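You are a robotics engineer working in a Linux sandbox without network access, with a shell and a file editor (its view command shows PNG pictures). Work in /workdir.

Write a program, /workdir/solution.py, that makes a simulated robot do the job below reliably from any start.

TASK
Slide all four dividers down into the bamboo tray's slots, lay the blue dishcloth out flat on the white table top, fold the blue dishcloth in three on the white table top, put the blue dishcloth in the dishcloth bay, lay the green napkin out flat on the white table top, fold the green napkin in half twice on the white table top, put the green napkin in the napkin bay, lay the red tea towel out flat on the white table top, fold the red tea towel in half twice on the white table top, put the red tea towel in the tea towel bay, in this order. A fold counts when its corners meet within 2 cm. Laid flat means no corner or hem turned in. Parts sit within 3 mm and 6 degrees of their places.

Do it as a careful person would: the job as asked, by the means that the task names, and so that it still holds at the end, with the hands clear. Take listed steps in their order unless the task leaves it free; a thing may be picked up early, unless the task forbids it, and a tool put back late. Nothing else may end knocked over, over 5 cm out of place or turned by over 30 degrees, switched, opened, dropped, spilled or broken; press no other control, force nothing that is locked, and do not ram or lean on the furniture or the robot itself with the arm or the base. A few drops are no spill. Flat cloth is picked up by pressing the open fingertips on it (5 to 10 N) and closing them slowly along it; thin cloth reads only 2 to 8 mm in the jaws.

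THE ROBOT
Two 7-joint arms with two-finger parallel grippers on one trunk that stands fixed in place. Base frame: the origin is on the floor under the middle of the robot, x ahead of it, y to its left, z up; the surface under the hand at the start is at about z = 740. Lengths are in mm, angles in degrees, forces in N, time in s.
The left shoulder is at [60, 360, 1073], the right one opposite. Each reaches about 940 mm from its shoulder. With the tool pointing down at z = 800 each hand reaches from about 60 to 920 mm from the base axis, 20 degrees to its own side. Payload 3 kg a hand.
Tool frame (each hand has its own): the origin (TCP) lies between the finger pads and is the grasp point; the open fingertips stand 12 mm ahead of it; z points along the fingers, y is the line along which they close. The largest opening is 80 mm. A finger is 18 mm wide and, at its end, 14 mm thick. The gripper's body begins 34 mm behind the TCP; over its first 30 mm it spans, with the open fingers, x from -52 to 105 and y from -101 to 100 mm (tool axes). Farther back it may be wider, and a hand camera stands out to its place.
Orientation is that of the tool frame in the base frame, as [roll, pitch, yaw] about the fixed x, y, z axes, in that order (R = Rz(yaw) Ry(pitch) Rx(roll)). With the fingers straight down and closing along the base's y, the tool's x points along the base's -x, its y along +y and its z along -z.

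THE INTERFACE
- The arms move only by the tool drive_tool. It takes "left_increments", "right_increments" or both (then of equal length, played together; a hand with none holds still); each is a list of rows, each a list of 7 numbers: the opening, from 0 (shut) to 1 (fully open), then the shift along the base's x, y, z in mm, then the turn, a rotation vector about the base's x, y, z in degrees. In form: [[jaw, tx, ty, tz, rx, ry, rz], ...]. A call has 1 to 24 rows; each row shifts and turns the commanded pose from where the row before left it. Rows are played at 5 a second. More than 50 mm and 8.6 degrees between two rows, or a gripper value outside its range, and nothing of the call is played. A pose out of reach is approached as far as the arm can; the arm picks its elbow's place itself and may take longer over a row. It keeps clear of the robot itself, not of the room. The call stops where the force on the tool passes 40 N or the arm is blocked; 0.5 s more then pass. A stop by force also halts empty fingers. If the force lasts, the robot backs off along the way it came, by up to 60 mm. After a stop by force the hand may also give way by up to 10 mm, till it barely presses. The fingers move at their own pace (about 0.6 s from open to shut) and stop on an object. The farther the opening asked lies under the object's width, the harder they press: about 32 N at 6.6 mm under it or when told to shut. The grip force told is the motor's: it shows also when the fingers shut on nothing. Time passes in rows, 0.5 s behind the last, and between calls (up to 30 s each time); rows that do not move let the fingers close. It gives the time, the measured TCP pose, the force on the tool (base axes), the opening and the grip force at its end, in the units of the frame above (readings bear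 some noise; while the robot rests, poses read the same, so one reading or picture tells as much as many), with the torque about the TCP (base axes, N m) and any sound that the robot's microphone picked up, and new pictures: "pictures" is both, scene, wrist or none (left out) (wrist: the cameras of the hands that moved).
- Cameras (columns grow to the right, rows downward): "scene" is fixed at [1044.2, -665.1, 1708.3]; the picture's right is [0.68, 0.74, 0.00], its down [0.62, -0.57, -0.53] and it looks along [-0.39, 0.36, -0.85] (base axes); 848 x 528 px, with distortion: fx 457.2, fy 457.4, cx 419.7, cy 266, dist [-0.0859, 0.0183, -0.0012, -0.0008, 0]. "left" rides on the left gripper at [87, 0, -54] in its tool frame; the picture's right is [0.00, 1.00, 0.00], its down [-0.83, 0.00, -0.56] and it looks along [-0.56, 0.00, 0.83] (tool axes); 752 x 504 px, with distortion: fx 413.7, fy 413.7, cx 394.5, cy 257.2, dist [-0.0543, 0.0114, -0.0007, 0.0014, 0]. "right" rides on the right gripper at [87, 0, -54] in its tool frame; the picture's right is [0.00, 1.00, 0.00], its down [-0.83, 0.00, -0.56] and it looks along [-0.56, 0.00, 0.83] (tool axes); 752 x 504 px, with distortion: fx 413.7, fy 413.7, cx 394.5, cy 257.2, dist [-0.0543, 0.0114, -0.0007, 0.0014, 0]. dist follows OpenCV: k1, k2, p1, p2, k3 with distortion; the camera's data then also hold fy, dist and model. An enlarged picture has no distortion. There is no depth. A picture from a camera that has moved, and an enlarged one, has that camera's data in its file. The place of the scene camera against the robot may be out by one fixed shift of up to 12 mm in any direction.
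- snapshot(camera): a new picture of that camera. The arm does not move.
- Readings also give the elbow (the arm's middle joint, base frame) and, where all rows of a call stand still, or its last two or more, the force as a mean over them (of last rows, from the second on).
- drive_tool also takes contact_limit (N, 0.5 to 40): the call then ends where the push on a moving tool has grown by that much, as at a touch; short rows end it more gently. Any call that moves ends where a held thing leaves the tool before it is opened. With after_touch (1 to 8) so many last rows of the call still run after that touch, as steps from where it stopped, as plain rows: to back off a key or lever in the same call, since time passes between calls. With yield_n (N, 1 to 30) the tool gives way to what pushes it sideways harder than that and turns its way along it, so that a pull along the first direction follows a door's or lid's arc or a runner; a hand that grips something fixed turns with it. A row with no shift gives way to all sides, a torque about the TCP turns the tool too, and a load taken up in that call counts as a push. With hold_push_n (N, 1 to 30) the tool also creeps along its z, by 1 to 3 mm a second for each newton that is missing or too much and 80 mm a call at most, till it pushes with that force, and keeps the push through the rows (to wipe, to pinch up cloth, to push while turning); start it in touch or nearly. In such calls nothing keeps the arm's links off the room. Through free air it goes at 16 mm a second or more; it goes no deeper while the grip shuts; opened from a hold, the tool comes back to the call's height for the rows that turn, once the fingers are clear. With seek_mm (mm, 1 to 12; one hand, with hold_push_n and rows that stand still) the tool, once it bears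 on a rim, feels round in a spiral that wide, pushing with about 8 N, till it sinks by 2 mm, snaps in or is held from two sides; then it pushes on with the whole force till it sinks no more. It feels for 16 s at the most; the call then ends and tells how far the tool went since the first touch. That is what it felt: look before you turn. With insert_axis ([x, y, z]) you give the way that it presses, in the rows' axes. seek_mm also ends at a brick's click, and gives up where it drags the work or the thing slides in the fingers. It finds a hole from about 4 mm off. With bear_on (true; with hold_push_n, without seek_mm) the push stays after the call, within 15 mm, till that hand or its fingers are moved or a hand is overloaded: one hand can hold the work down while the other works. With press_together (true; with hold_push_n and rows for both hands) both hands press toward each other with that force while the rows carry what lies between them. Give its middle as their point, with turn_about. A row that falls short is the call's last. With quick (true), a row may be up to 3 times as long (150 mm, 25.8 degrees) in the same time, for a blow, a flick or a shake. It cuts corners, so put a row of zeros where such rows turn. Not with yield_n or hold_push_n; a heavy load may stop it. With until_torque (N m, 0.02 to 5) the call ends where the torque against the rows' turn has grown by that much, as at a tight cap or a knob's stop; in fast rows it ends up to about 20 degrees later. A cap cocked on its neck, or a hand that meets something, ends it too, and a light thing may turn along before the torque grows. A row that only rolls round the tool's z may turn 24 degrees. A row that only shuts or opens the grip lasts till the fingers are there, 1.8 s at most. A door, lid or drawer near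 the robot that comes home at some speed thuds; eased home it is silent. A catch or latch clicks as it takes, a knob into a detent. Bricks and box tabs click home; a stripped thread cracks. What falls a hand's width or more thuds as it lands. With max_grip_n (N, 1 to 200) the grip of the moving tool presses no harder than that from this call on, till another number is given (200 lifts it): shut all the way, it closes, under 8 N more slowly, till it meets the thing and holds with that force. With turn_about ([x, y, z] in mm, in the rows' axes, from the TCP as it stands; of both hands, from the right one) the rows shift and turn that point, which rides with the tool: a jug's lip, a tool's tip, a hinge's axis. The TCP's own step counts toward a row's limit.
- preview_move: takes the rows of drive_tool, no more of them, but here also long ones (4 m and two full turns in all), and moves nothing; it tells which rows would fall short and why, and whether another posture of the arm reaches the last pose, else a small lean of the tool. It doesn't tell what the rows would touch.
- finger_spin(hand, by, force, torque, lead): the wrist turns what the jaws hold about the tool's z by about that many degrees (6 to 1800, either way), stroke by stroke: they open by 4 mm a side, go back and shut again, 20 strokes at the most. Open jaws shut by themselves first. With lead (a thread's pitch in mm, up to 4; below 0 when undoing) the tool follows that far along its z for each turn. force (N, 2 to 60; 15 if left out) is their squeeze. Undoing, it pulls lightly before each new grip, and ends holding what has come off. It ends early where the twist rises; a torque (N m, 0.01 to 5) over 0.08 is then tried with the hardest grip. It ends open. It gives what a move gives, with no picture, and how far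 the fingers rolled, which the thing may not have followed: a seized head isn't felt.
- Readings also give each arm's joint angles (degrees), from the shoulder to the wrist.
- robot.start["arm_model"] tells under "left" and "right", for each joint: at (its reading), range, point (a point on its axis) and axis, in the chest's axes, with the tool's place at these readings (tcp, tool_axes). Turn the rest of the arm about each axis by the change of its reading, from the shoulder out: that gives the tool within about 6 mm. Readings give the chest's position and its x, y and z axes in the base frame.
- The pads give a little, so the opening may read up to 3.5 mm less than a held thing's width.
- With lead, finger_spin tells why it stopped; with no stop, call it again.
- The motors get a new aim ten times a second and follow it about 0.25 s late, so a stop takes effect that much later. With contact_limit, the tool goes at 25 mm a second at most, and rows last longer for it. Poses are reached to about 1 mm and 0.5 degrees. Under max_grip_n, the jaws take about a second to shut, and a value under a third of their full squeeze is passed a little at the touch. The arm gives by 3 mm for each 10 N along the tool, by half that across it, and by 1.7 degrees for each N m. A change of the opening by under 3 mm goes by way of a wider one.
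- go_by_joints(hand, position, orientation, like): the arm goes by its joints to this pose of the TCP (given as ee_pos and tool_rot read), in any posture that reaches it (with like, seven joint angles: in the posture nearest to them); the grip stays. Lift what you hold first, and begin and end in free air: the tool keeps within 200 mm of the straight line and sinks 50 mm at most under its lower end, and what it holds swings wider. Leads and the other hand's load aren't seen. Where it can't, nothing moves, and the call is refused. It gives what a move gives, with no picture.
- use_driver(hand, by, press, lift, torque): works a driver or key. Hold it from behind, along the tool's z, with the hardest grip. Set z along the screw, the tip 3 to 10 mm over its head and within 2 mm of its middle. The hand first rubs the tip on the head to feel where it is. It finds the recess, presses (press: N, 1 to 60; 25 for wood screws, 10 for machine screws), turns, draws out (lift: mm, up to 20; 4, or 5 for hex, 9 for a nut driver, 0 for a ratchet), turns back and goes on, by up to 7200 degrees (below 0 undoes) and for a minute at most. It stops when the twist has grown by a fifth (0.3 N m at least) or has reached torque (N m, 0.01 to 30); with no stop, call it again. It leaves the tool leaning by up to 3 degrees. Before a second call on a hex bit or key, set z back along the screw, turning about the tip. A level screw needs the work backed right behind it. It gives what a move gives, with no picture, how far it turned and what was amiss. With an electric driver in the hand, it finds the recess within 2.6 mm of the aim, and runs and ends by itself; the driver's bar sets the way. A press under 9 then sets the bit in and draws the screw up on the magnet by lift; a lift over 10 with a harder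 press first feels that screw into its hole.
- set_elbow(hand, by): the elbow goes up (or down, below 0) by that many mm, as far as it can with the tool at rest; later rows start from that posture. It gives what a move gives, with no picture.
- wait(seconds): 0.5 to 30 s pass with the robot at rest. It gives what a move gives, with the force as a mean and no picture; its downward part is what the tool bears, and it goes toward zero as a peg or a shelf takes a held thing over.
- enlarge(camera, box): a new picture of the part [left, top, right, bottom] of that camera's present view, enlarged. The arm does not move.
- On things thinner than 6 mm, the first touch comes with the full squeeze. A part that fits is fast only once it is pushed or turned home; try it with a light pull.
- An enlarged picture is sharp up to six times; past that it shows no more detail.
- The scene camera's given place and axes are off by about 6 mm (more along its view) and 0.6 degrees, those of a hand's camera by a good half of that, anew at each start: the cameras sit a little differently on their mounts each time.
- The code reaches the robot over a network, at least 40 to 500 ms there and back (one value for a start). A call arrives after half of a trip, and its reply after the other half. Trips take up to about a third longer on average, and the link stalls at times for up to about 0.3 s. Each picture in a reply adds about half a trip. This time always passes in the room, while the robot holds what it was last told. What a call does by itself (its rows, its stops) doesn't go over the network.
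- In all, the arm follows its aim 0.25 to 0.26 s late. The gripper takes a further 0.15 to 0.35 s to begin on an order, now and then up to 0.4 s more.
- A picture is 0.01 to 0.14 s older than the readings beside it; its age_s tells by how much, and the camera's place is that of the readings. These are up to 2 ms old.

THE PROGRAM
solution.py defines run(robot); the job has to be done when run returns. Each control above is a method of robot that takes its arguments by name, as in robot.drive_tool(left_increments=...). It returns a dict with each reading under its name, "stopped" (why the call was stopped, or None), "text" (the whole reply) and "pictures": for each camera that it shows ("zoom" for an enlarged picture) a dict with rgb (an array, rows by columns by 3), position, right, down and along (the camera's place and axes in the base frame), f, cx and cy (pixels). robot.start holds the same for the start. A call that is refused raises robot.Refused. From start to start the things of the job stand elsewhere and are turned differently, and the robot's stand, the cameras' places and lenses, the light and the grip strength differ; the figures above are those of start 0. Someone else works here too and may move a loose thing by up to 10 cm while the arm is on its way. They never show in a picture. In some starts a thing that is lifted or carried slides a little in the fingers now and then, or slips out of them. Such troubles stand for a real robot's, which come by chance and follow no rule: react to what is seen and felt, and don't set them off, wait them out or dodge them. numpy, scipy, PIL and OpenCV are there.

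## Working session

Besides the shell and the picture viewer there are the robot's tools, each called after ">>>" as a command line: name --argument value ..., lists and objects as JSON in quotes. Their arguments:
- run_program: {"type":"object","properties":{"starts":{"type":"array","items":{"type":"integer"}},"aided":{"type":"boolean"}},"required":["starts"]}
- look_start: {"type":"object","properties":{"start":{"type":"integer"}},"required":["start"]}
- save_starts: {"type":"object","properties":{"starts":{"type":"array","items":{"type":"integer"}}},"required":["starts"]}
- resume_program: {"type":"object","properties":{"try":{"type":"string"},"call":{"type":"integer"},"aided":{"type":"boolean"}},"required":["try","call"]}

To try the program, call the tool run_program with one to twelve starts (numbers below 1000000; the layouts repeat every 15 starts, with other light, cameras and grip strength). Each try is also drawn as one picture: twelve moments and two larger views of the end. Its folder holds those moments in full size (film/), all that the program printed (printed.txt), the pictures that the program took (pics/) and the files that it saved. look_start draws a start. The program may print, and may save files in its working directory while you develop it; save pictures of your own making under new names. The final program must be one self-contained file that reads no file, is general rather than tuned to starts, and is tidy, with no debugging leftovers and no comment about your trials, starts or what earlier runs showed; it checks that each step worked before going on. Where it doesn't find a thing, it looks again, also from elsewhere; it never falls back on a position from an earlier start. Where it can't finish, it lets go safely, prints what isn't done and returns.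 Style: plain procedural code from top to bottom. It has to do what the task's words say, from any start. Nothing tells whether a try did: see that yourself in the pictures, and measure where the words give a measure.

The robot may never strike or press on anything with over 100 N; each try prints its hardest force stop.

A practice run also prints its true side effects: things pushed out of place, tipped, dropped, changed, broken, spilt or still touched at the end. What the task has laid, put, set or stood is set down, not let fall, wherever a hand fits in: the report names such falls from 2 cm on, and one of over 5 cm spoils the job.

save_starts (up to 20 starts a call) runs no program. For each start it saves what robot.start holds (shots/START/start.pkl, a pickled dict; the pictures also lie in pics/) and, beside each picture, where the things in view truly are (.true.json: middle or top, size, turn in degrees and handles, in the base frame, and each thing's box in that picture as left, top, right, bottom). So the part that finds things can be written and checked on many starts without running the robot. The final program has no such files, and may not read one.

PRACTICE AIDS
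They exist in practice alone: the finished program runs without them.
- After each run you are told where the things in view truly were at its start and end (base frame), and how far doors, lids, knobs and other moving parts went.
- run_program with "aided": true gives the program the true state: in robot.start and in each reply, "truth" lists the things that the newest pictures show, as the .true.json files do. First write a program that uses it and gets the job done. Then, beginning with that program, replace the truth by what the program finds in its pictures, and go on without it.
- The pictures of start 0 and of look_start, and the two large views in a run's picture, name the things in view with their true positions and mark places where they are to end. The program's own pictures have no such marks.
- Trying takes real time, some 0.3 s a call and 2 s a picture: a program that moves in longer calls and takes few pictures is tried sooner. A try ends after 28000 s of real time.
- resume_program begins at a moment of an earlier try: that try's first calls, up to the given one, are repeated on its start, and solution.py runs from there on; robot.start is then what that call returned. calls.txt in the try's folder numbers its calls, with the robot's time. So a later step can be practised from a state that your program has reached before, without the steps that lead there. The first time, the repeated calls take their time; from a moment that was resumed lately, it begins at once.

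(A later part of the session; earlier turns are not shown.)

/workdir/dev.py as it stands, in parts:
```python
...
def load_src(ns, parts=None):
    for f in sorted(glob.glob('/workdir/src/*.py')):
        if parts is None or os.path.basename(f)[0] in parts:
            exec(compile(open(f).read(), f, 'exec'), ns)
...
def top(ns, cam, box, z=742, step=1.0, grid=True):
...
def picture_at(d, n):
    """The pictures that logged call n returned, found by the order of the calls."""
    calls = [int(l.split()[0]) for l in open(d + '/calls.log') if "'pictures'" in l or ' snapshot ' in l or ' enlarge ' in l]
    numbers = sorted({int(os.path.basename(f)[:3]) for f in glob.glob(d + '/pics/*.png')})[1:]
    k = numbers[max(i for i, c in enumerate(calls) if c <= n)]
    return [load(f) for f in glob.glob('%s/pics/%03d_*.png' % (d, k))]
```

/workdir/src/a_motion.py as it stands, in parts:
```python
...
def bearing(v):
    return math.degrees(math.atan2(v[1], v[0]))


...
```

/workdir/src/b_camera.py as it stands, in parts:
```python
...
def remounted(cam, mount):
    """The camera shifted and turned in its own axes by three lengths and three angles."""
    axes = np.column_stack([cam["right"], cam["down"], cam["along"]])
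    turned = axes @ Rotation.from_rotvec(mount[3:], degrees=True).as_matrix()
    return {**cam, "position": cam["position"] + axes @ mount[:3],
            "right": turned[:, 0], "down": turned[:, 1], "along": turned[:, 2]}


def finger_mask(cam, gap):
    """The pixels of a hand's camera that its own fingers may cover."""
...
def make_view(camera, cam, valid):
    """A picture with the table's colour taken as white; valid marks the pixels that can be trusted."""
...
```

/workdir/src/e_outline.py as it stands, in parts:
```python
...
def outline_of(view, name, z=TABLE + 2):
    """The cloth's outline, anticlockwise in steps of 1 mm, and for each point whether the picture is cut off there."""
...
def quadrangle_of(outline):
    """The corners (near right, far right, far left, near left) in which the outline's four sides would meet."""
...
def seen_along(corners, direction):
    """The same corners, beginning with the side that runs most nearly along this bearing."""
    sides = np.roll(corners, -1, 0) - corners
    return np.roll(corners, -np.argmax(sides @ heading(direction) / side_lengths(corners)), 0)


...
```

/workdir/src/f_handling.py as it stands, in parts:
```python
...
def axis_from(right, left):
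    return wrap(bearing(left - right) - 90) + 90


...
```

View /workdir/tmp/m.png

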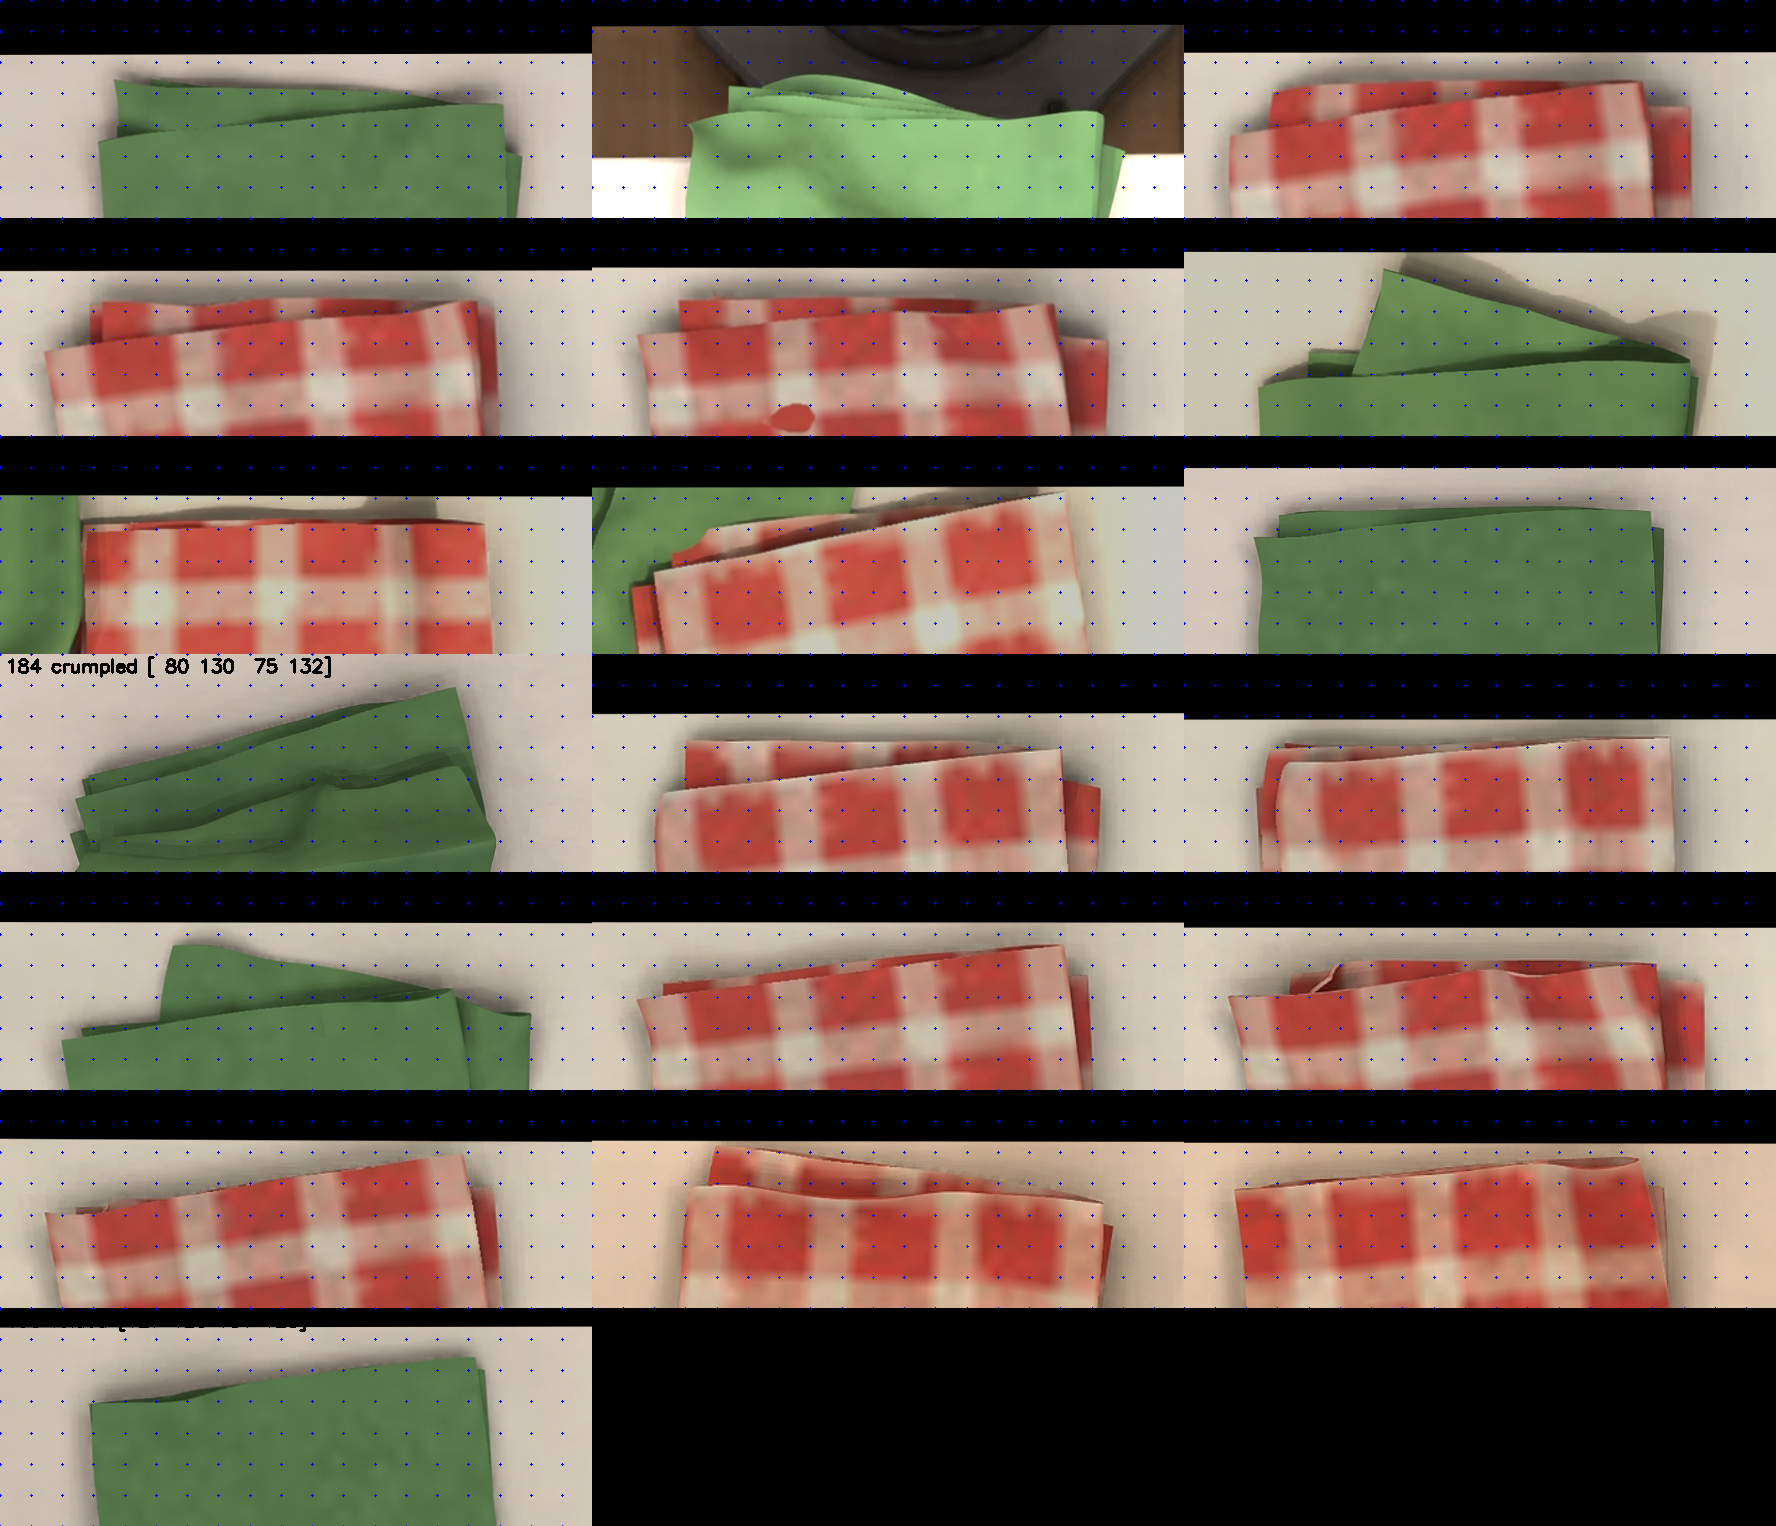

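```bash
cd /workdir; cat > tmp/off2.py <<'E'
import sys; sys.path.insert(0,'/workdir')
import dev,cv2,numpy as np,glob,re
ns={}; dev.load_src(ns); globals().update({k:v for k,v in ns.items() if not k.startswith('__')})
ims=[]
for d in sorted(glob.glob('runs/039_start*')):
    k=int(d[-3:]); name=list(CLOTHS)[1+k%2]
    state.update(mount={h:np.zeros(6) for h in HANDS},white={},filled=[]); state['way round']=1
    txt=open(d+'/notes.txt').read()
    g=[np.array(x.split(),float) for x in re.findall(r'\[([-0-9. e]+)\]',[l for l in txt.split('\n') if 'calibrated' in l][0])[1:]]
    state['tray']=g[0]; state['mount']['right']=g[1]; state['edge']=460
    state['mount']['left']=np.array(re.search(r'left \d+ \[(.*?)\]',txt)[1].split(),float)
    prev=None; log=open(d+'/calls.log').read().split('\n')
    for l in txt.split('\n'):
        m=re.match(r'\[(\d+) \d+\] shot (\d+) (.*?) > (.*?) area \d+ at \[(.*?)\] \[(.*?)\]',l)
        if 'ridge' in l: ridge=l
        if not m: continue
        if m[3]=='folded once' and m[4]!='folded once':
            cams=dev.picture_at(d,int(prev[1])); cam=max(cams,key=lambda c:c['position'][0])
            hand='left' if float(re.search(r'l \[(\S+),',log[int(prev[1])-1])[1])>450 else 'right'
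            cam=remounted(cam,state['mount'][hand]); view=make_view(hand,cam,~finger_mask(cam,80))
            o,_=outline_of(view,name); c=seen_along(quadrangle_of(o),45)
            r,lf=c[:2].mean(0),c[2:].mean(0); ax=axis_from(r,lf)
            print(k,hand,'axis %.1f crease-perp %.1f open-perp %.1f ends %.1f %.1f'%(ax,bearing(c[2]-c[3])+90,bearing(c[1]-c[0])+90,bearing(c[3]-c[0]),bearing(c[2]-c[1])),m[6],ridge[10:60])
            if k%2:
                cc=np.array(m[5].split(),float); cam=dev.picture_at(d,int(m[1])+1)[0]
                im=dev.top(ns,cam,(cc[0]-115,cc[0]+115,cc[1]-90,cc[1]+90),745,0.5,False)
                ims.append(im[:460,:360])
while len(ims)%4: ims.append(ims[0]*0)
cv2.imwrite('tmp/m.png',np.vstack([np.hstack(ims[i:i+4]) for i in range(0,len(ims),4)]))
E
python3 tmp/off2.py
```

```text
Traceback (most recent call last):
  File "/workdir/tmp/off2.py", line 18, in <module>
    cams=dev.picture_at(d,int(prev[1])); cam=max(cams,key=lambda c:c['position'][0])
                              ~~~~^^^
TypeError: 'NoneType' object is not subscriptable
```

View /workdir/tmp/m.png

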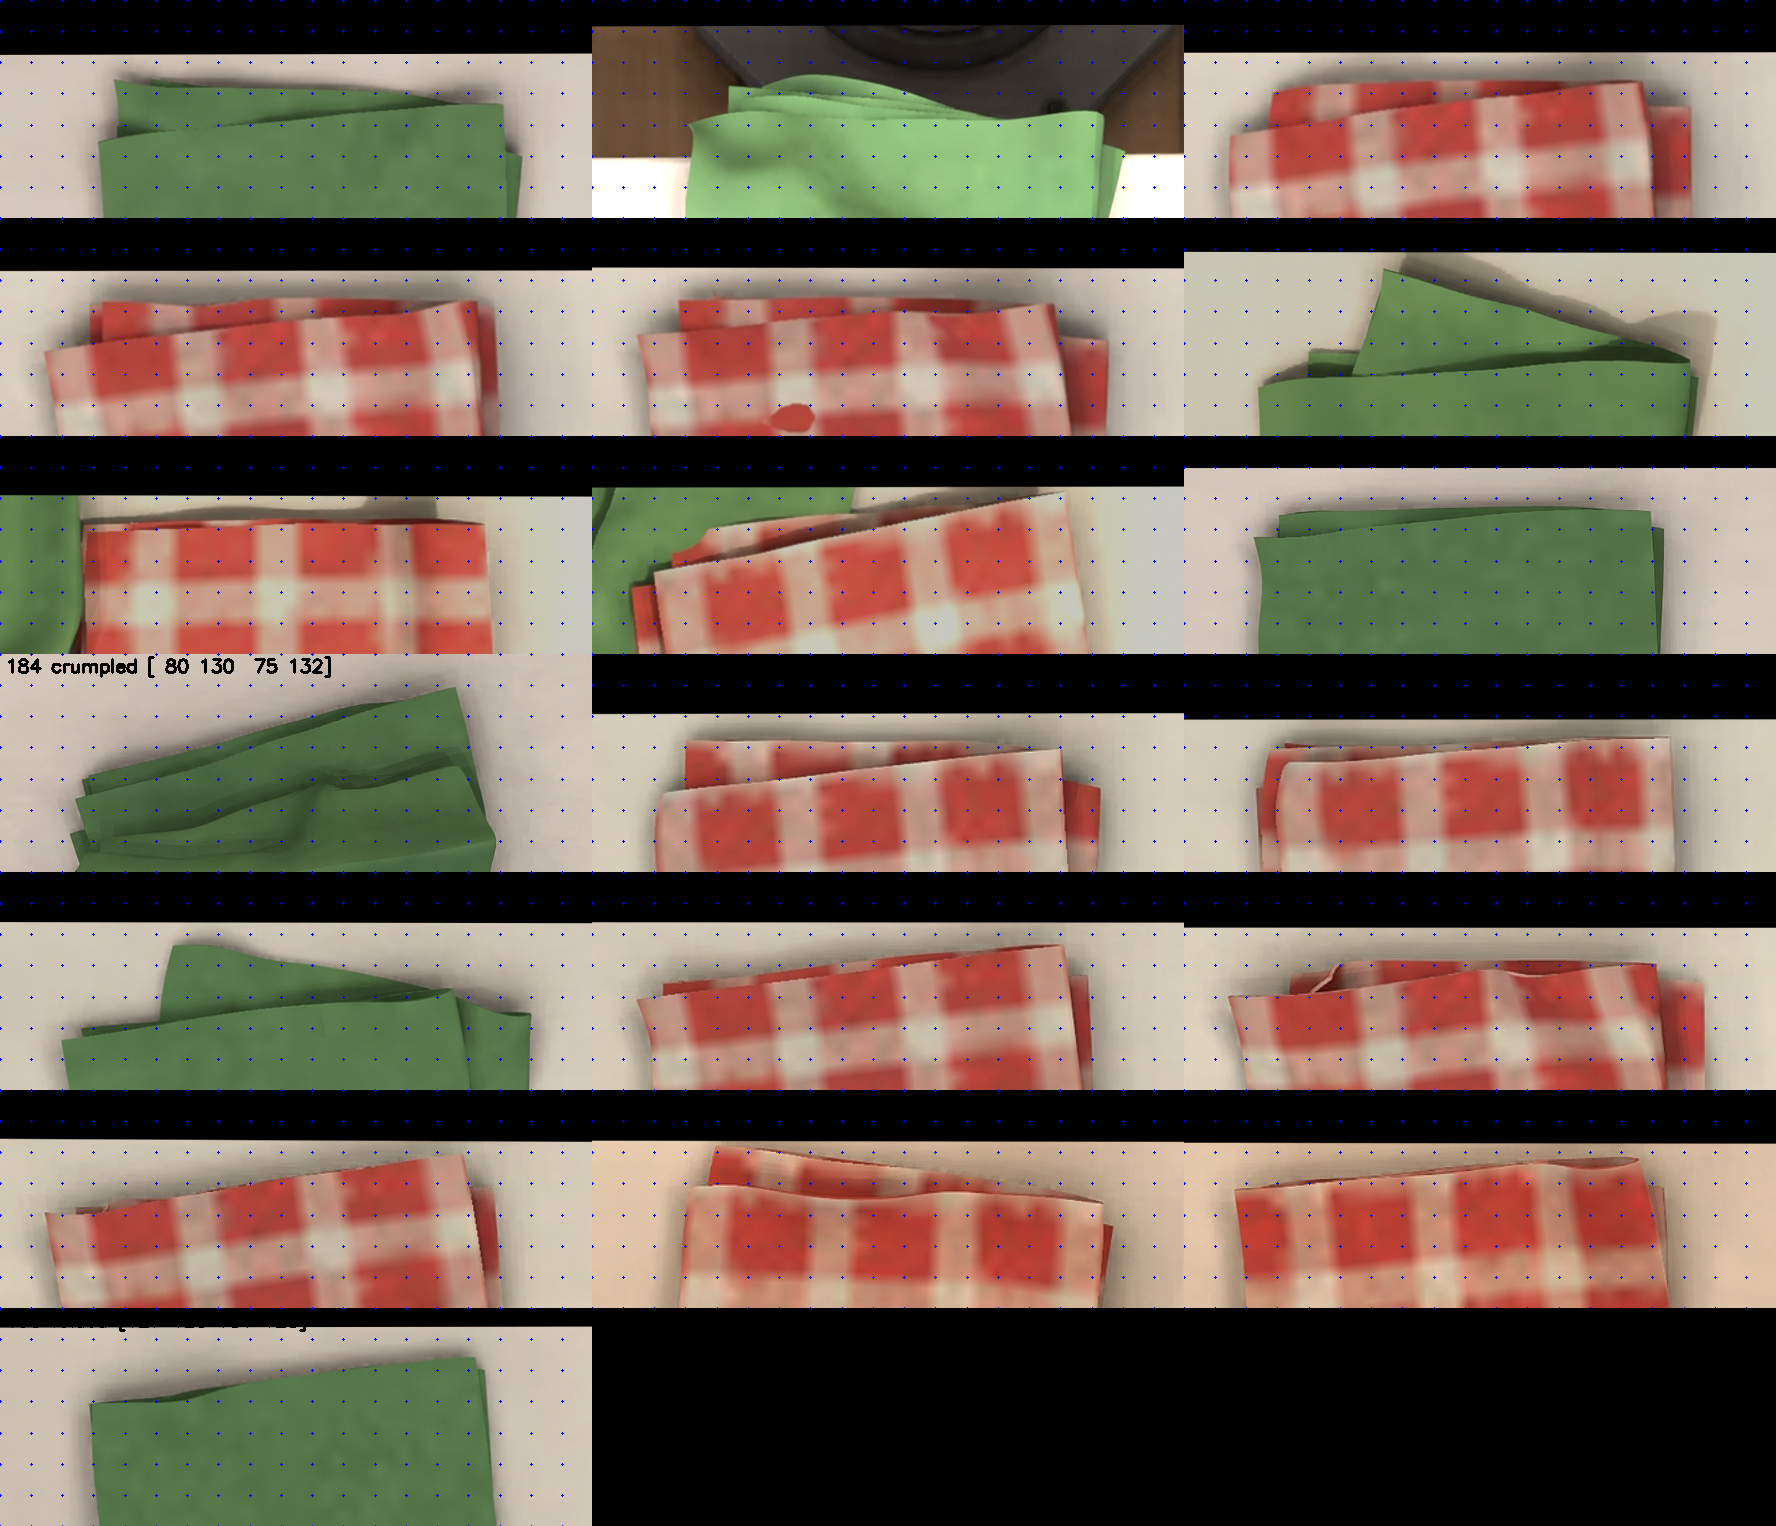

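```bash
cd /workdir; python3 - <<'E'
s=open('tmp/off2.py').read()
s=s.replace("                ims.append(im[:460,:360])\n","                ims.append(im[:460,:360])\n        prev=m\n")
open('tmp/off2.py','w').write(s)
E
python3 tmp/off2.py
```

```text
180 right axis 137.2 crease-perp 135.6 open-perp 135.6 ends 137.2 137.1 142.4 120.7 130.7 132.5 ridge 30 [2.3, 2.5] [-0.8 -0.1 25.9] [ 0.2  0.1 20
180 right axis 135.5 crease-perp 135.7 open-perp 135.7 ends 134.7 136.2 118.3 121.6 129.2 137.6 ridge 30 [2.4, 3.3] [-1.8  0.  26.6] [-0.8  0.3 20
181 right axis 133.4 crease-perp 134.7 open-perp 135.1 ends 133.9 132.9 202.2 127.  187.7 149.8 ridge 30 [3.3, 3.7] [-1.6 -0.1 26.6] [ 0.7  0.2 20
181 right axis 133.5 crease-perp 134.9 open-perp 135.1 ends 131.5 135.5 200.7 128.4 187.8 142.7 ridge 30 [3.7, 4.0] [-1.3  0.4 25.6] [-1.  -0.3 20
181 right axis 136.0 crease-perp 136.0 open-perp 135.3 ends 128.7 143.1 198.9 126.1 187.5 149.8 ridge 30 [3.6, 4.0] [-1.6  0.  25.5] [ 0.3 -0.4 19
182 right axis 134.2 crease-perp 133.0 open-perp 131.9 ends 133.1 135.2 166.6 120.5 124.5 150.4 ridge 22 [2.8, 9.7] [ 0.5  0.5 17.2] [-0.2 -0.3 13
183 left axis 133.6 crease-perp 134.9 open-perp 134.6 ends 131.6 135.5 188.3 131.1 186.9 129.6 ridge 22 [3.7, 4.3] [-1.3  0.5 17.4] [ 0.6 -0.1 12
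183 left axis 135.5 crease-perp 136.3 open-perp 135.4 ends 136.3 134.8 191.7 132.  189.7 139.1 ridge 22 [3.8, 10.8] [-1.5  0.4 17.8] [ 0.8 -0.3 1
184 left axis 135.3 crease-perp 134.5 open-perp 134.6 ends 135.3 135.4 134.6 122.8 127.4 130.3 ridge 30 [2.6, 2.5] [-0.6  0.2 25.2] [ 0.2 -0.1 19
184 left axis 134.8 crease-perp 134.7 open-perp 135.2 ends 133.9 135.8  79.6 130.2  75.3 131.6 ridge 30 [2.7, 2.8] [-0.9  0.5 26.3] [-0.4  0.3 18
185 left axis 136.4 crease-perp 135.0 open-perp 134.9 ends 134.6 138.3 199.5 124.8 191.5 146.1 ridge 30 [4.4, 4.2] [-1.  -0.8 26.1] [ 0.7 -1.  20
185 left axis 137.6 crease-perp 136.4 open-perp 137.4 ends 136.2 139.0 191.7 131.4 193.1 134.8 ridge 30 [4.1, 7.6] [-1.8  0.8 24.5] [-0.2 -2.3 20
186 left axis 129.7 crease-perp 132.3 open-perp 130.3 ends 124.0 135.0 157.7 119.1 121.3 156.9 ridge 22 [2.7, 11.1] [ 0.1  0.  18.8] [ 0.9 -0.9  
187 left axis 134.8 crease-perp 134.6 open-perp 135.2 ends 134.8 134.8 191.5 129.1 192.4 141.8 ridge 22 [4.0, 4.5] [-0.3  0.1 16.9] [ 1.  -0.6 12
187 left axis 133.1 crease-perp 135.0 open-perp 135.2 ends 131.6 134.5 198.1 129.9 185.7 148.9 ridge 22 [4.1, 3.8] [-0.7  0.9 17.9] [ 0.   0.2 12
187 left axis 136.0 crease-perp 135.1 open-perp 135.3 ends 136.8 135.2 187.4 129.6 191.2 140.7 ridge 22 [3.9, 4.3] [-1.3  0.8 17.2] [-0.1 -0.2 12
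189 left axis 134.0 crease-perp 136.4 open-perp 135.9 ends 130.6 137.4 207.7 127.7 185.7 138.3 ridge 30 [2.9, 3.7] [-1.2 -0.2 25.1] [-0.1  0.5 19
189 left axis 133.6 crease-perp 132.1 open-perp 133.2 ends 130.4 136.9 194.9 133.1 192.  136.6 ridge 30 [3.4, 3.9] [-1.6  0.2 25.8] [ 1.1  0.  20
190 left axis 134.7 crease-perp 134.7 open-perp 135.3 ends 135.0 134.4 126.6 125.2 130.6 127.5 ridge 22 [2.7, 3.4] [-1.   0.6 17.5] [ 0.4  0.2 11
```

View /workdir/tmp/m.png

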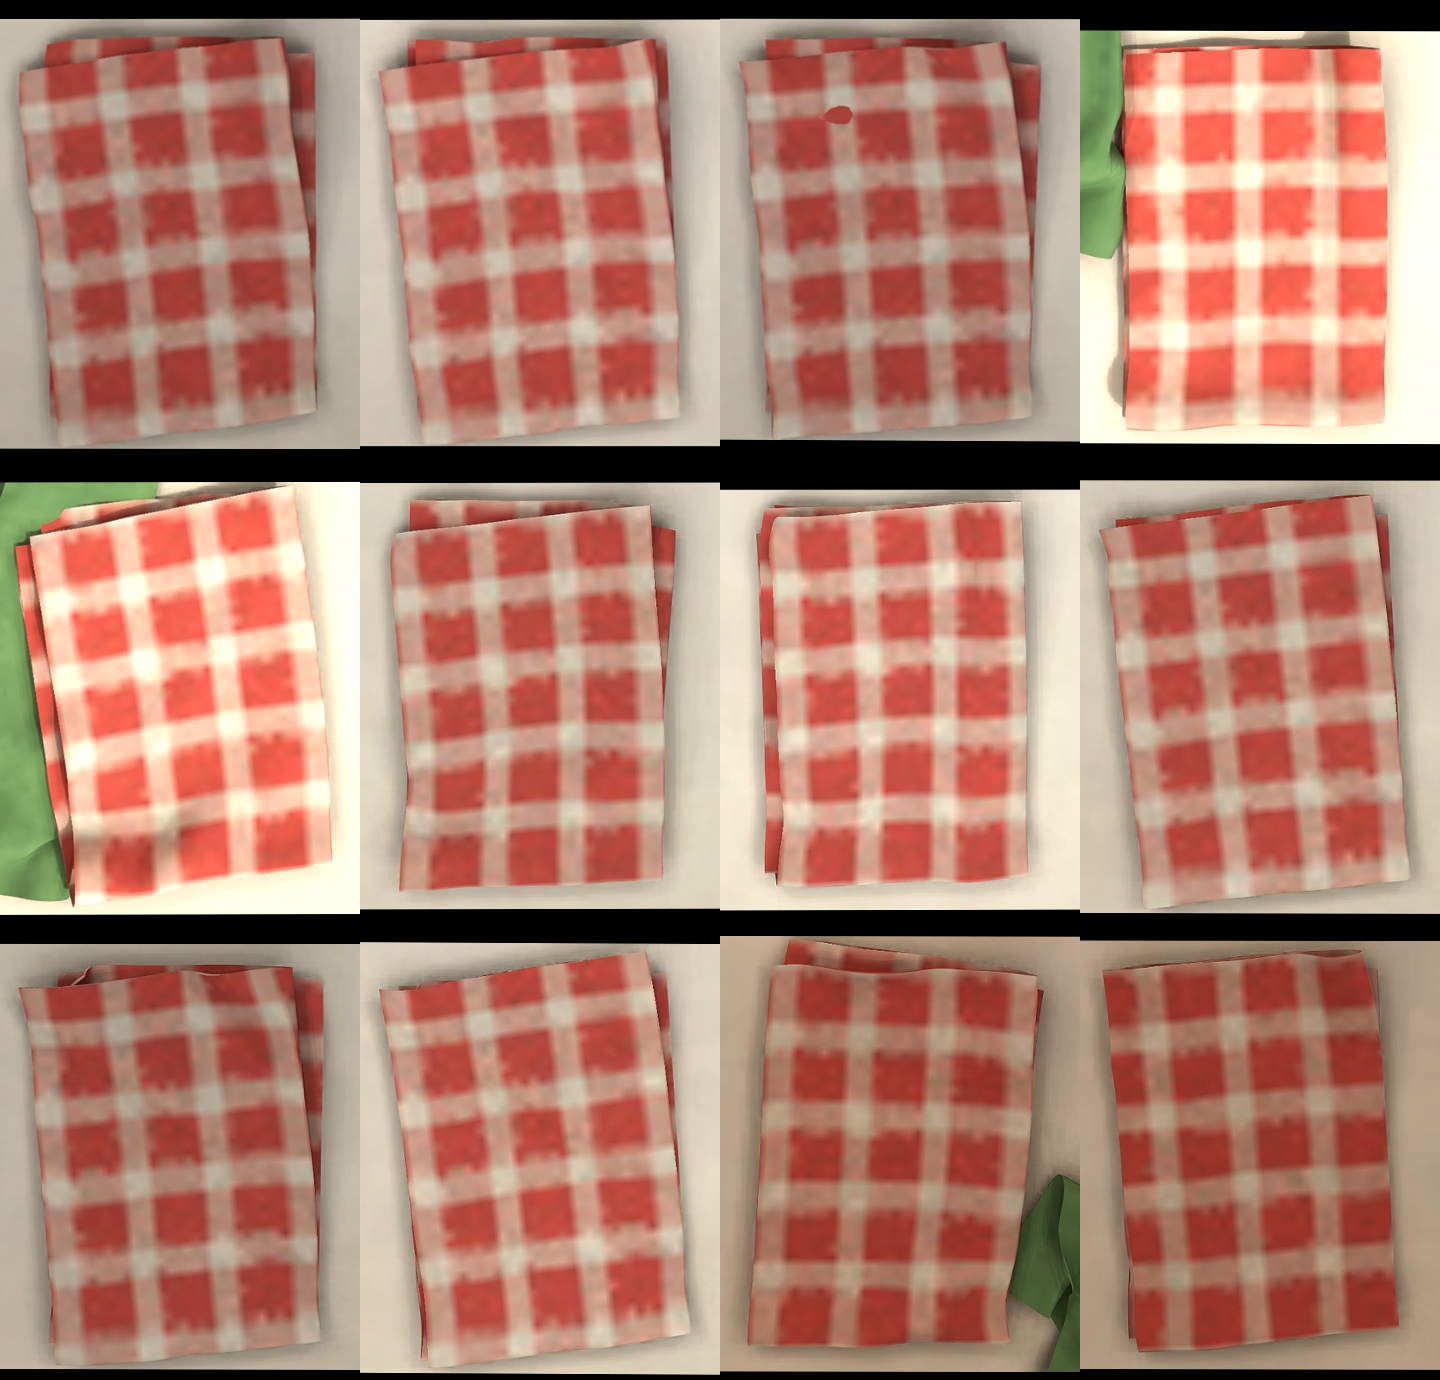

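```bash
cd /workdir; cp -r src old/src_1540; grep -h -B1 "folded once > folded once" runs/039_start*/notes.txt | grep pinch; cat ed.py; sed -n '/^def put_in_dividers/,$p;/^def slide_tray/,/^$/p;/^def put_tray_back/,/^$/p' src/d_dividers.py; grep -n "^def " src/c_wood.py src/d_dividers.py
```

```text
[92 240] pinch {'left': [50, 754.6, 2.4]}
[100 265] pinch {'left': [54, 754.7, 2.2]}
[278 681] pinch {'left': [50, 754.7, 2.1]}
[250 658] pinch {'left': [50, 755.3, 2.2]}
[214 571] pinch {'left': [50, 754.8, 2.3]}
[160 426] pinch {'left': [50, 754.8, 2.0]}
[114 299] pinch {'left': [50, 754.5, 2.6]}
import re
def sub(path, old, new):
    t=open(path).read(); assert t.count(old)==1,(path,old[:60],t.count(old)); open(path,'w').write(t.replace(old,new))
def func(path, name, new):
    t=open(path).read()
    m=re.search(r'^def %s\(.*?(?=^\n\n(?:def |# |[A-Z])|\Z)'%name,t,re.S|re.M); assert m,(name)
    open(path,'w').write(t[:m.start()]+new.strip('\n')+'\n'+t[m.end():])
def slide_tray(goal):
    """Slide the tray over the table to a pose, by the seated divider that is best in reach."""
    def ease(n):
        ends = [slot_place(n, pose) + (TRAY_RIM + 30) * UP for pose in (state["tray"], goal)]
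        return min(0, *[reach_margin("right", p, DOWN) for p in ends]) - abs(slot_offset(n)) / 50

def put_in_dividers():
    """Fill the four slots, nearest first; the tray is drawn nearer for a slot beyond reach."""
    filled, waiting, doubt, fruitless, failures = state["filled"], [], False, 0, 0
    for _ in range(60):
        if len(filled) == 4 or fruitless == 3:
            break
        if not waiting:
            y = state["tray"][1] + TRAY_WIDTH / 2 + 210
            views = [look("right", (x + 50 * fruitless, y), 430, 90 - 25 * fruitless, tilts=(12, 24, 34)) for x in (540, 760)]
            waiting = standing_dividers(views, (0, 1100, y - 320, y + 420), 1.6 if doubt else 0.8)
            note("loose", np.round(waiting, 1)[:, [0, 1, 3]].tolist() if waiting else [])
            doubt = False
            if len(waiting) + len(filled) < 4 and locate_tray() is not None and rescue_divider(views, waiting):
                waiting, fruitless = [], 0
                continue
            fruitless = 0 if waiting else fruitless + 1
            if not waiting:
                continue
        waiting.sort(key=lambda p: reach_margin("right", p[:3], DOWN) - 130 * (spine(p)[:, 0].min() < state["edge"] + 40))
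        pose = waiting.pop()
        if reach_margin("right", at(pose, TABLE + GRIP_HEIGHT + 100), DOWN) < 8:
            fetch_divider(pose)
            waiting = []
            continue
        n = min((k for k in range(4) if k not in filled), key=lambda k: slot_place(k)[0])
        short = next(d for d in range(0, 600, 5) if reach_margin("right", at(slot_place(n), CARRY_HEIGHT) - [d, 0, 0], DOWN) > -3)
        if short and filled and locate_tray() is not None:
            slide_tray(state["tray"] - [short + 10, 0, 0, 0, 0, 0])
        if locate_tray() is None:
            break
        pose = pick_divider(pose)
        if pose is not None and insert_divider(n, failures):
            filled.append(n)
            failures = 0
            continue
        waiting, doubt, failures = [], pose is None, failures + (pose is not None)
        if holds("right", DIVIDER_THICKNESS):
            stand_divider_down("right", pose, tool(pose[3] % 180))
        else:
            go(way("right", at(aim("right")[0], CARRY_HEIGHT + 60)))
    return len(filled) == 4


def put_tray_back():
def put_tray_back():
    for _ in range(3):
    for _ in range(3):
        if not state["filled"] or locate_tray() is None or (np.abs(state["tray"] - state["home"])[ON_TABLE] < [8, 8, 3]).all():
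        if not state["filled"] or locate_tray() is None or (np.abs(state["tray"] - state["home"])[ON_TABLE] < [8, 8, 3]).all():
            break
            break
        slide_tray(state["home"])
        slide_tray(state["home"])



def calibrate_left_camera():
    """Learn how the left camera sits on its mount, from the tray, whose pose is known."""
    x, y = state["tray"][0], max(state["tray"][1] + 380, -80)
    go(way("right", [330, -620, 1100], tool(60), speed=450))
    views = []
    for eye, yaw, tilt in (((x - 130, y, 1060), -90, 34), ((x - 250, y - 40, 1100), -50, 34), ((x - 110, y + 20, 1150), -110, 28)):
        go(way("left", *camera_pose(eye, yaw, tilt), 80, speed=450), pictures="wrist")
        views.append(view_of("left"))
    _, points, mount = fit_outline(views, tray_shape(), state["tray"], (14, 8, 4, 2), [], True)
    if len(points) > 150 and np.abs(mount[:3]).max() < 11:
        state["mount"]["left"] = mount
    note("left", len(points), mount)
src/c_wood.py:19:def axes_of(pose):
src/c_wood.py:23:def placed(pose, points):
src/c_wood.py:28:def own_axes(pose, points):
src/c_wood.py:32:def distance_to(shape, pose, points):
src/c_wood.py:38:def slot_offset(n):
src/c_wood.py:42:def tray_shape():
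src/c_wood.py:47:def outline_points(shape, k, eye):
src/c_wood.py:69:def measure_outline(view, shape, k, pose, reach):
src/c_wood.py:95:def fit_outline(views, shape, pose, reaches, free=ON_TABLE, calibrate=False):
src/c_wood.py:126:def best_rectangle(score, box, step, length, width, rim, bearings):
src/c_wood.py:144:def table_edge(views):
src/c_wood.py:153:def search_tray(views):
src/c_wood.py:162:def tray_is_pinned(points):
src/c_wood.py:168:def inside_tray(points, margin=0.0):
src/c_wood.py:173:def bars(cells, width, step):
src/c_wood.py:195:def spine(pose):
src/c_wood.py:199:def best_dividers(views, shape, guesses, reaches, free, least, known):
src/c_wood.py:218:def standing_dividers(views, box, least=0.8):
src/c_wood.py:228:def stray_dividers(views, shape, box, standing):
src/d_dividers.py:9:def survey():
src/d_dividers.py:45:def locate_tray():
src/d_dividers.py:62:def slot_place(n, tray=None):
src/d_dividers.py:66:def holds(hand, width):
src/d_dividers.py:70:def let_go_of_wood(hand="right", gap=28):
src/d_dividers.py:74:def slide_tray(goal):
src/d_dividers.py:91:def finger_room(p, R, gap, others):
src/d_dividers.py:99:def free_spot(views, others):
src/d_dividers.py:118:def stand_divider_down(hand, spot, R):
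src/d_dividers.py:128:def fetch_divider(pose):
src/d_dividers.py:147:def pick_divider(pose):
src/d_dividers.py:180:def insert_divider(n, failures):
src/d_dividers.py:226:def turn_divider_over(spot):
src/d_dividers.py:246:def shift_stray(pose, height, standing):
src/d_dividers.py:271:def rescue_divider(views, standing):
src/d_dividers.py:324:def put_in_dividers():
src/d_dividers.py:367:def put_tray_back():
src/d_dividers.py:374:def calibrate_left_camera():
```

```bash
cd /workdir; sed -n 1,90p src/d_dividers.py; sed -n 180,224p src/d_dividers.py; sed -n 1,46p src/c_wood.py; sed -n 95,124p src/c_wood.py
```

```text
# ---------------------------------------------------------------- putting the dividers in

GRIP_HEIGHT = 36.0
CARRY_HEIGHT = TABLE + TRAY_RIM + GRIP_HEIGHT + 22


def survey():
    """Find the table's edge and the tray, and learn how the right camera sits on its mount."""
    views, pose = [], None
    for target, tilt in (((700, -480), 24), ((620, -300), 0), ((620, -650), 0)):
        if pose is None:
            views.append(look("right", target, 500, 0, park("left"), tilts=(tilt,)))
            state["edge"] = table_edge(views)
            pose = None if state["edge"] is None else search_tray(views)
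    if pose is None:
        return False
    for least in (30, 30, 20, 12):
        views = [look("right", pose[:2] + [20, 0], 420, 170),
                 look("right", pose[:2] + [0, 20], 420, 90),
                 look("right", pose[:2] + [-80, 170], 420, 90),
                 look("right", pose[:2] + [-80, -150], 420, 90),
                 look("right", pose[:2] + [-100, 20], 300, 50, tilts=(34,)),
                 look("right", pose[:2] + [-110, 0], 380, 0, tilts=(20,))]
        pose = next(p for p in (search_tray(views[1:2]), search_tray(views), pose) if p is not None)
        pose = fit_outline(views[1:2], TRAY, pose, (16, 6))[0]
        pose, points, mount = fit_outline(views, TRAY, pose, (14, 8, 4, 2), calibrate=True)
        views = [remounted(v, mount) for v in views]
        if all(len(fit_outline([v], TRAY, pose, (2,), free=[])[1]) > least for v in views):
            break
    else:
        return False
    state["mount"]["right"] = mount
    state["edge"] = table_edge(views) or state["edge"]
    state["tray"] = pose
    labels = [placed(pose, [[(side * x + dx, y, TRAY_FLOOR) for y in range(-44, 45, 2)]
                            for x, _ in BAYS.values() for dx in (-5, 0, 5)]) for side in (1, -1)]
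    lettering = [np.abs(np.diff(sample(views[1]["logs"], project(views[1], p))[..., 0], 2)).mean() for p in labels]
    state["way round"] = 1 if lettering[0] > lettering[1] else -1
    note("calibrated", pose, len(points), mount, lettering, state["edge"])
    return True


def locate_tray():
    """Measure the tray's pose anew; gives the picture, or None where the tray isn't found."""
    for height, yaw in ((420, 90), (480, 150), (500, 30)):
        view = look("right", state["tray"][:2] + [0, 20], height, yaw)
        pose, points, _ = fit_outline([view], tray_shape(), state["tray"], (10, 4, 2))
        if not tray_is_pinned(points):
            pose = search_tray([view])
            if pose is None:
                continue
            pose, points, _ = fit_outline([view], tray_shape(), pose, (24, 10, 4, 2))
        if tray_is_pinned(points):
            state["tray"] = pose
            note("tray", pose[[0, 1, 3]], len(points))
            return view
    return None


def slot_place(n, tray=None):
    return placed(state["tray"] if tray is None else tray, [slot_offset(n), 0, 0])


def holds(hand, width):
    return abs(opening(hand) - width) < 4


def let_go_of_wood(hand="right", gap=28):
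    go(way(hand, jaw=gap), way(hand, at(aim(hand)[0], max(aim(hand)[0][2], CARRY_HEIGHT) + 10), speed=200))


def slide_tray(goal):
    """Slide the tray over the table to a pose, by the seated divider that is best in reach."""
    def ease(n):
        ends = [slot_place(n, pose) + (TRAY_RIM + 30) * UP for pose in (state["tray"], goal)]
        return min(0, *[reach_margin("right", p, DOWN) for p in ends]) - abs(slot_offset(n)) / 50

    n = max(state["filled"], key=ease)
    grip, R = slot_place(n) + (TRAY_RIM - 3) * UP, tool(state["tray"][3] + 90)
    go(way("right", at(grip, CARRY_HEIGHT), R, 28, speed=450))
    if not go(way("right", grip + 22 * UP), way("right", grip, speed=60))["stopped"]:
        go(way("right", jaw=0))
        if holds("right", DIVIDER_THICKNESS):
            go(way("right", at(slot_place(n, goal), grip[2]), tool(goal[3] + 90), speed=110))
            state["tray"] = goal.copy()
    let_go_of_wood()


def insert_divider(n, failures):
    """Slide the held divider into slot n; after failures it begins a little to one side. Gives whether it is seated.

    It is rolled and tipped so that one lower corner dips between the ribs, shifted along itself till that end meets
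    the wall, levelled, shifted across till it meets the ribs, and then stood upright and pushed down."""
    yaw = state["tray"][3]
    across, along = heading(yaw), heading(yaw + 90)
    upright = tool(yaw + 90)
    low_edge = upright.T @ (-6 * across - state["grip height"] * UP)
    middle, seat = slot_place(n) + state["off middle"] * along, TABLE + TRAY_FLOOR + state["grip height"]

    def rolled(edge, roll=22, tip=0.0, **pace):
        R = turn(across, -tip) @ tool(yaw + 90, roll, yaw)
        return way("right", edge - R @ low_edge, R, **pace)

    def held():
        return holds("right", DIVIDER_THICKNESS)

    shift, back = ((-0.5, 2.7), (-2.5, 2.0), (1.0, 4.0), (-1.0, 0.5))[failures % 4]
    before = middle + shift * across - back * along + (TRAY_RIM + 1.2) * UP
    beyond = before + 6 * along
    if held():
        go(way("right", at(middle, CARRY_HEIGHT), upright, speed=220), rolled(before + 12 * UP, tip=2), rolled(before, tip=2, rows=3),
           rolled(before, tip=2), rolled(beyond, tip=2, rows=4), rolled(beyond - 5 * UP, rows=3))
    if not held():
        return False
    note("   dipped", position("right")[2] - seat, state["reply"]["right_force"], state["reply"]["right_torque"])
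    go(rolled(beyond - 5 * UP, rows=3), rolled(beyond - 5 * UP - along - (shift + 10) * across, rows=6), hold_push_n=3)
    note("   across", position("right")[2] - seat, state["reply"]["right_force"], state["reply"]["right_torque"])
    edge = aim("right")[0] + aim("right")[1] @ low_edge
    go(*[rolled(edge - 3 * share * across, 22 * (1 - share)) for share in np.linspace(0, 1, 8)[1:]], hold_push_n=3)
    note("   upright", position("right")[2] - seat, state["reply"]["right_force"], state["reply"]["right_torque"])
    line = aim("right")[0] + 0.7 * across
    if held():
        go(way("right", at(line, min(line[2], seat + 32)), upright, speed=15), way("right", rows=3), contact_limit=8)
    note("   entered", position("right")[2] - seat, state["reply"]["right_force"], state["reply"]["right_torque"])
    if held() and abs(state["reply"]["right_torque"] @ across) < 0.25 + 0.04 * failures:
        go(way("right", at(line, seat - 6), speed=25), contact_limit=8)
    note("insert", n, failures, position("right")[2] - seat, state["reply"]["right_torque"], opening("right"))
    if not held() or position("right")[2] > seat + 4:
        return False
    go(way("right", at(middle, seat), speed=25))
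    let_go_of_wood()
    return True



# ---------------------------------------------------------------- finding the tray and the dividers

# A pose is (x, y, z, yaw, pitch, roll), with the thing's own x along its long side.
# A shape is a list of boxes (x0, x1, y0, y1, z0, z1) in the thing's own axes, each with the test for its colour.
TRAY_LENGTH, TRAY_WIDTH, TRAY_FLOOR, TRAY_RIM = 504.0, 316.0, 5.0, 46.0
TRAY = [((-252, 252, -158, 158, 0, 5), is_bamboo), ((-252, 252, -158, -150, 0, 46), is_bamboo),
        ((-252, 252, 150, 158, 0, 46), is_bamboo)]
SLOTS = (-240.5, -113.5, 59.5, 240.0)
BAYS = {"blue dishcloth": (-177.0, 115.0), "green napkin": (-27.0, 161.0), "red tea towel": (150.0, 168.0)}
DIVIDER_LENGTH, DIVIDER_THICKNESS, DIVIDER_HEIGHT = 299.0, 12.0, 41.0
# Sunlight turns walnut as yellow as bamboo in the shade, so a divider is sought with three limits for its hue.
DIVIDER_SHAPES = [[((-149.5, 149.5, -6, 6, -20.5, 20.5), lambda logs, hue=hue: is_walnut(logs, hue))] for hue in (44, 49, 55)]
DIVIDER = DIVIDER_SHAPES[-1]
ON_TABLE, ANYHOW = [0, 1, 3], [0, 1, 2, 3, 4, 5]


def axes_of(pose):
    return Rotation.from_euler("ZYX", pose[3:6], degrees=True).as_matrix()


def placed(pose, points):
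    """Points given in a thing's own axes, in the base frame."""
    return np.asarray(points, float) @ axes_of(pose).T + pose[:3]


def own_axes(pose, points):
    return (np.asarray(points, float) - pose[:3]) @ axes_of(pose)


def distance_to(shape, pose, points):
    """How far each point is from a thing."""
    own = own_axes(pose, points)
    return np.min([np.linalg.norm(own - np.clip(own, box[::2], box[1::2]), axis=-1) for box, _ in shape], 0)


def slot_offset(n):
    return SLOTS[n] * state["way round"]


def tray_shape():
    """The tray with the dividers that sit in it."""
    return TRAY + [((slot_offset(n) - 6, slot_offset(n) + 6, -149.5, 149.5, 5, 46), is_walnut) for n in state["filled"]]


def fit_outline(views, shape, pose, reaches, free=ON_TABLE, calibrate=False):
    """Refine a pose on the pictures' edges. Gives the pose, the edge points that agree, and the camera's mount."""
    start, free = np.r_[pose, np.zeros(6)], list(free) + list(range(6, 12)) * calibrate
    spread = np.array([20, 20, 10, 5, 5, 8, 2, 2, 2, 0.3, 0.3, 0.3])[free]
    best = start

    def changed(steps):
        values = start.copy()
        values[free] += steps * spread
        return values

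    def mounted(values):
        return [remounted(v, values[6:]) for v in views] if calibrate else views

    def misses(steps):
        values = changed(steps)
        parts = [((project(v, placed(values, points)) - pixels) * normals).sum(1)
                 for v, (points, pixels, normals) in zip(mounted(values), edges)]
        return np.concatenate(parts + [steps])

    steps = np.zeros(len(free))
    for reach in reaches:
        edges = [[np.concatenate(part) for part in
                  zip(*[measure_outline(v, shape, k, best, reach) for k in range(len(shape))])] for v in mounted(best)]
        if free:
            steps = optimize.least_squares(misses, steps, loss="cauchy", f_scale=reach / 3, ftol=1e-3, xtol=1e-3).x
            best = changed(steps)
    points = np.concatenate([e[0] for e in edges])
    return best[:6], points[np.abs(misses(steps)[:len(points)]) < 1.2], best[6:]
```

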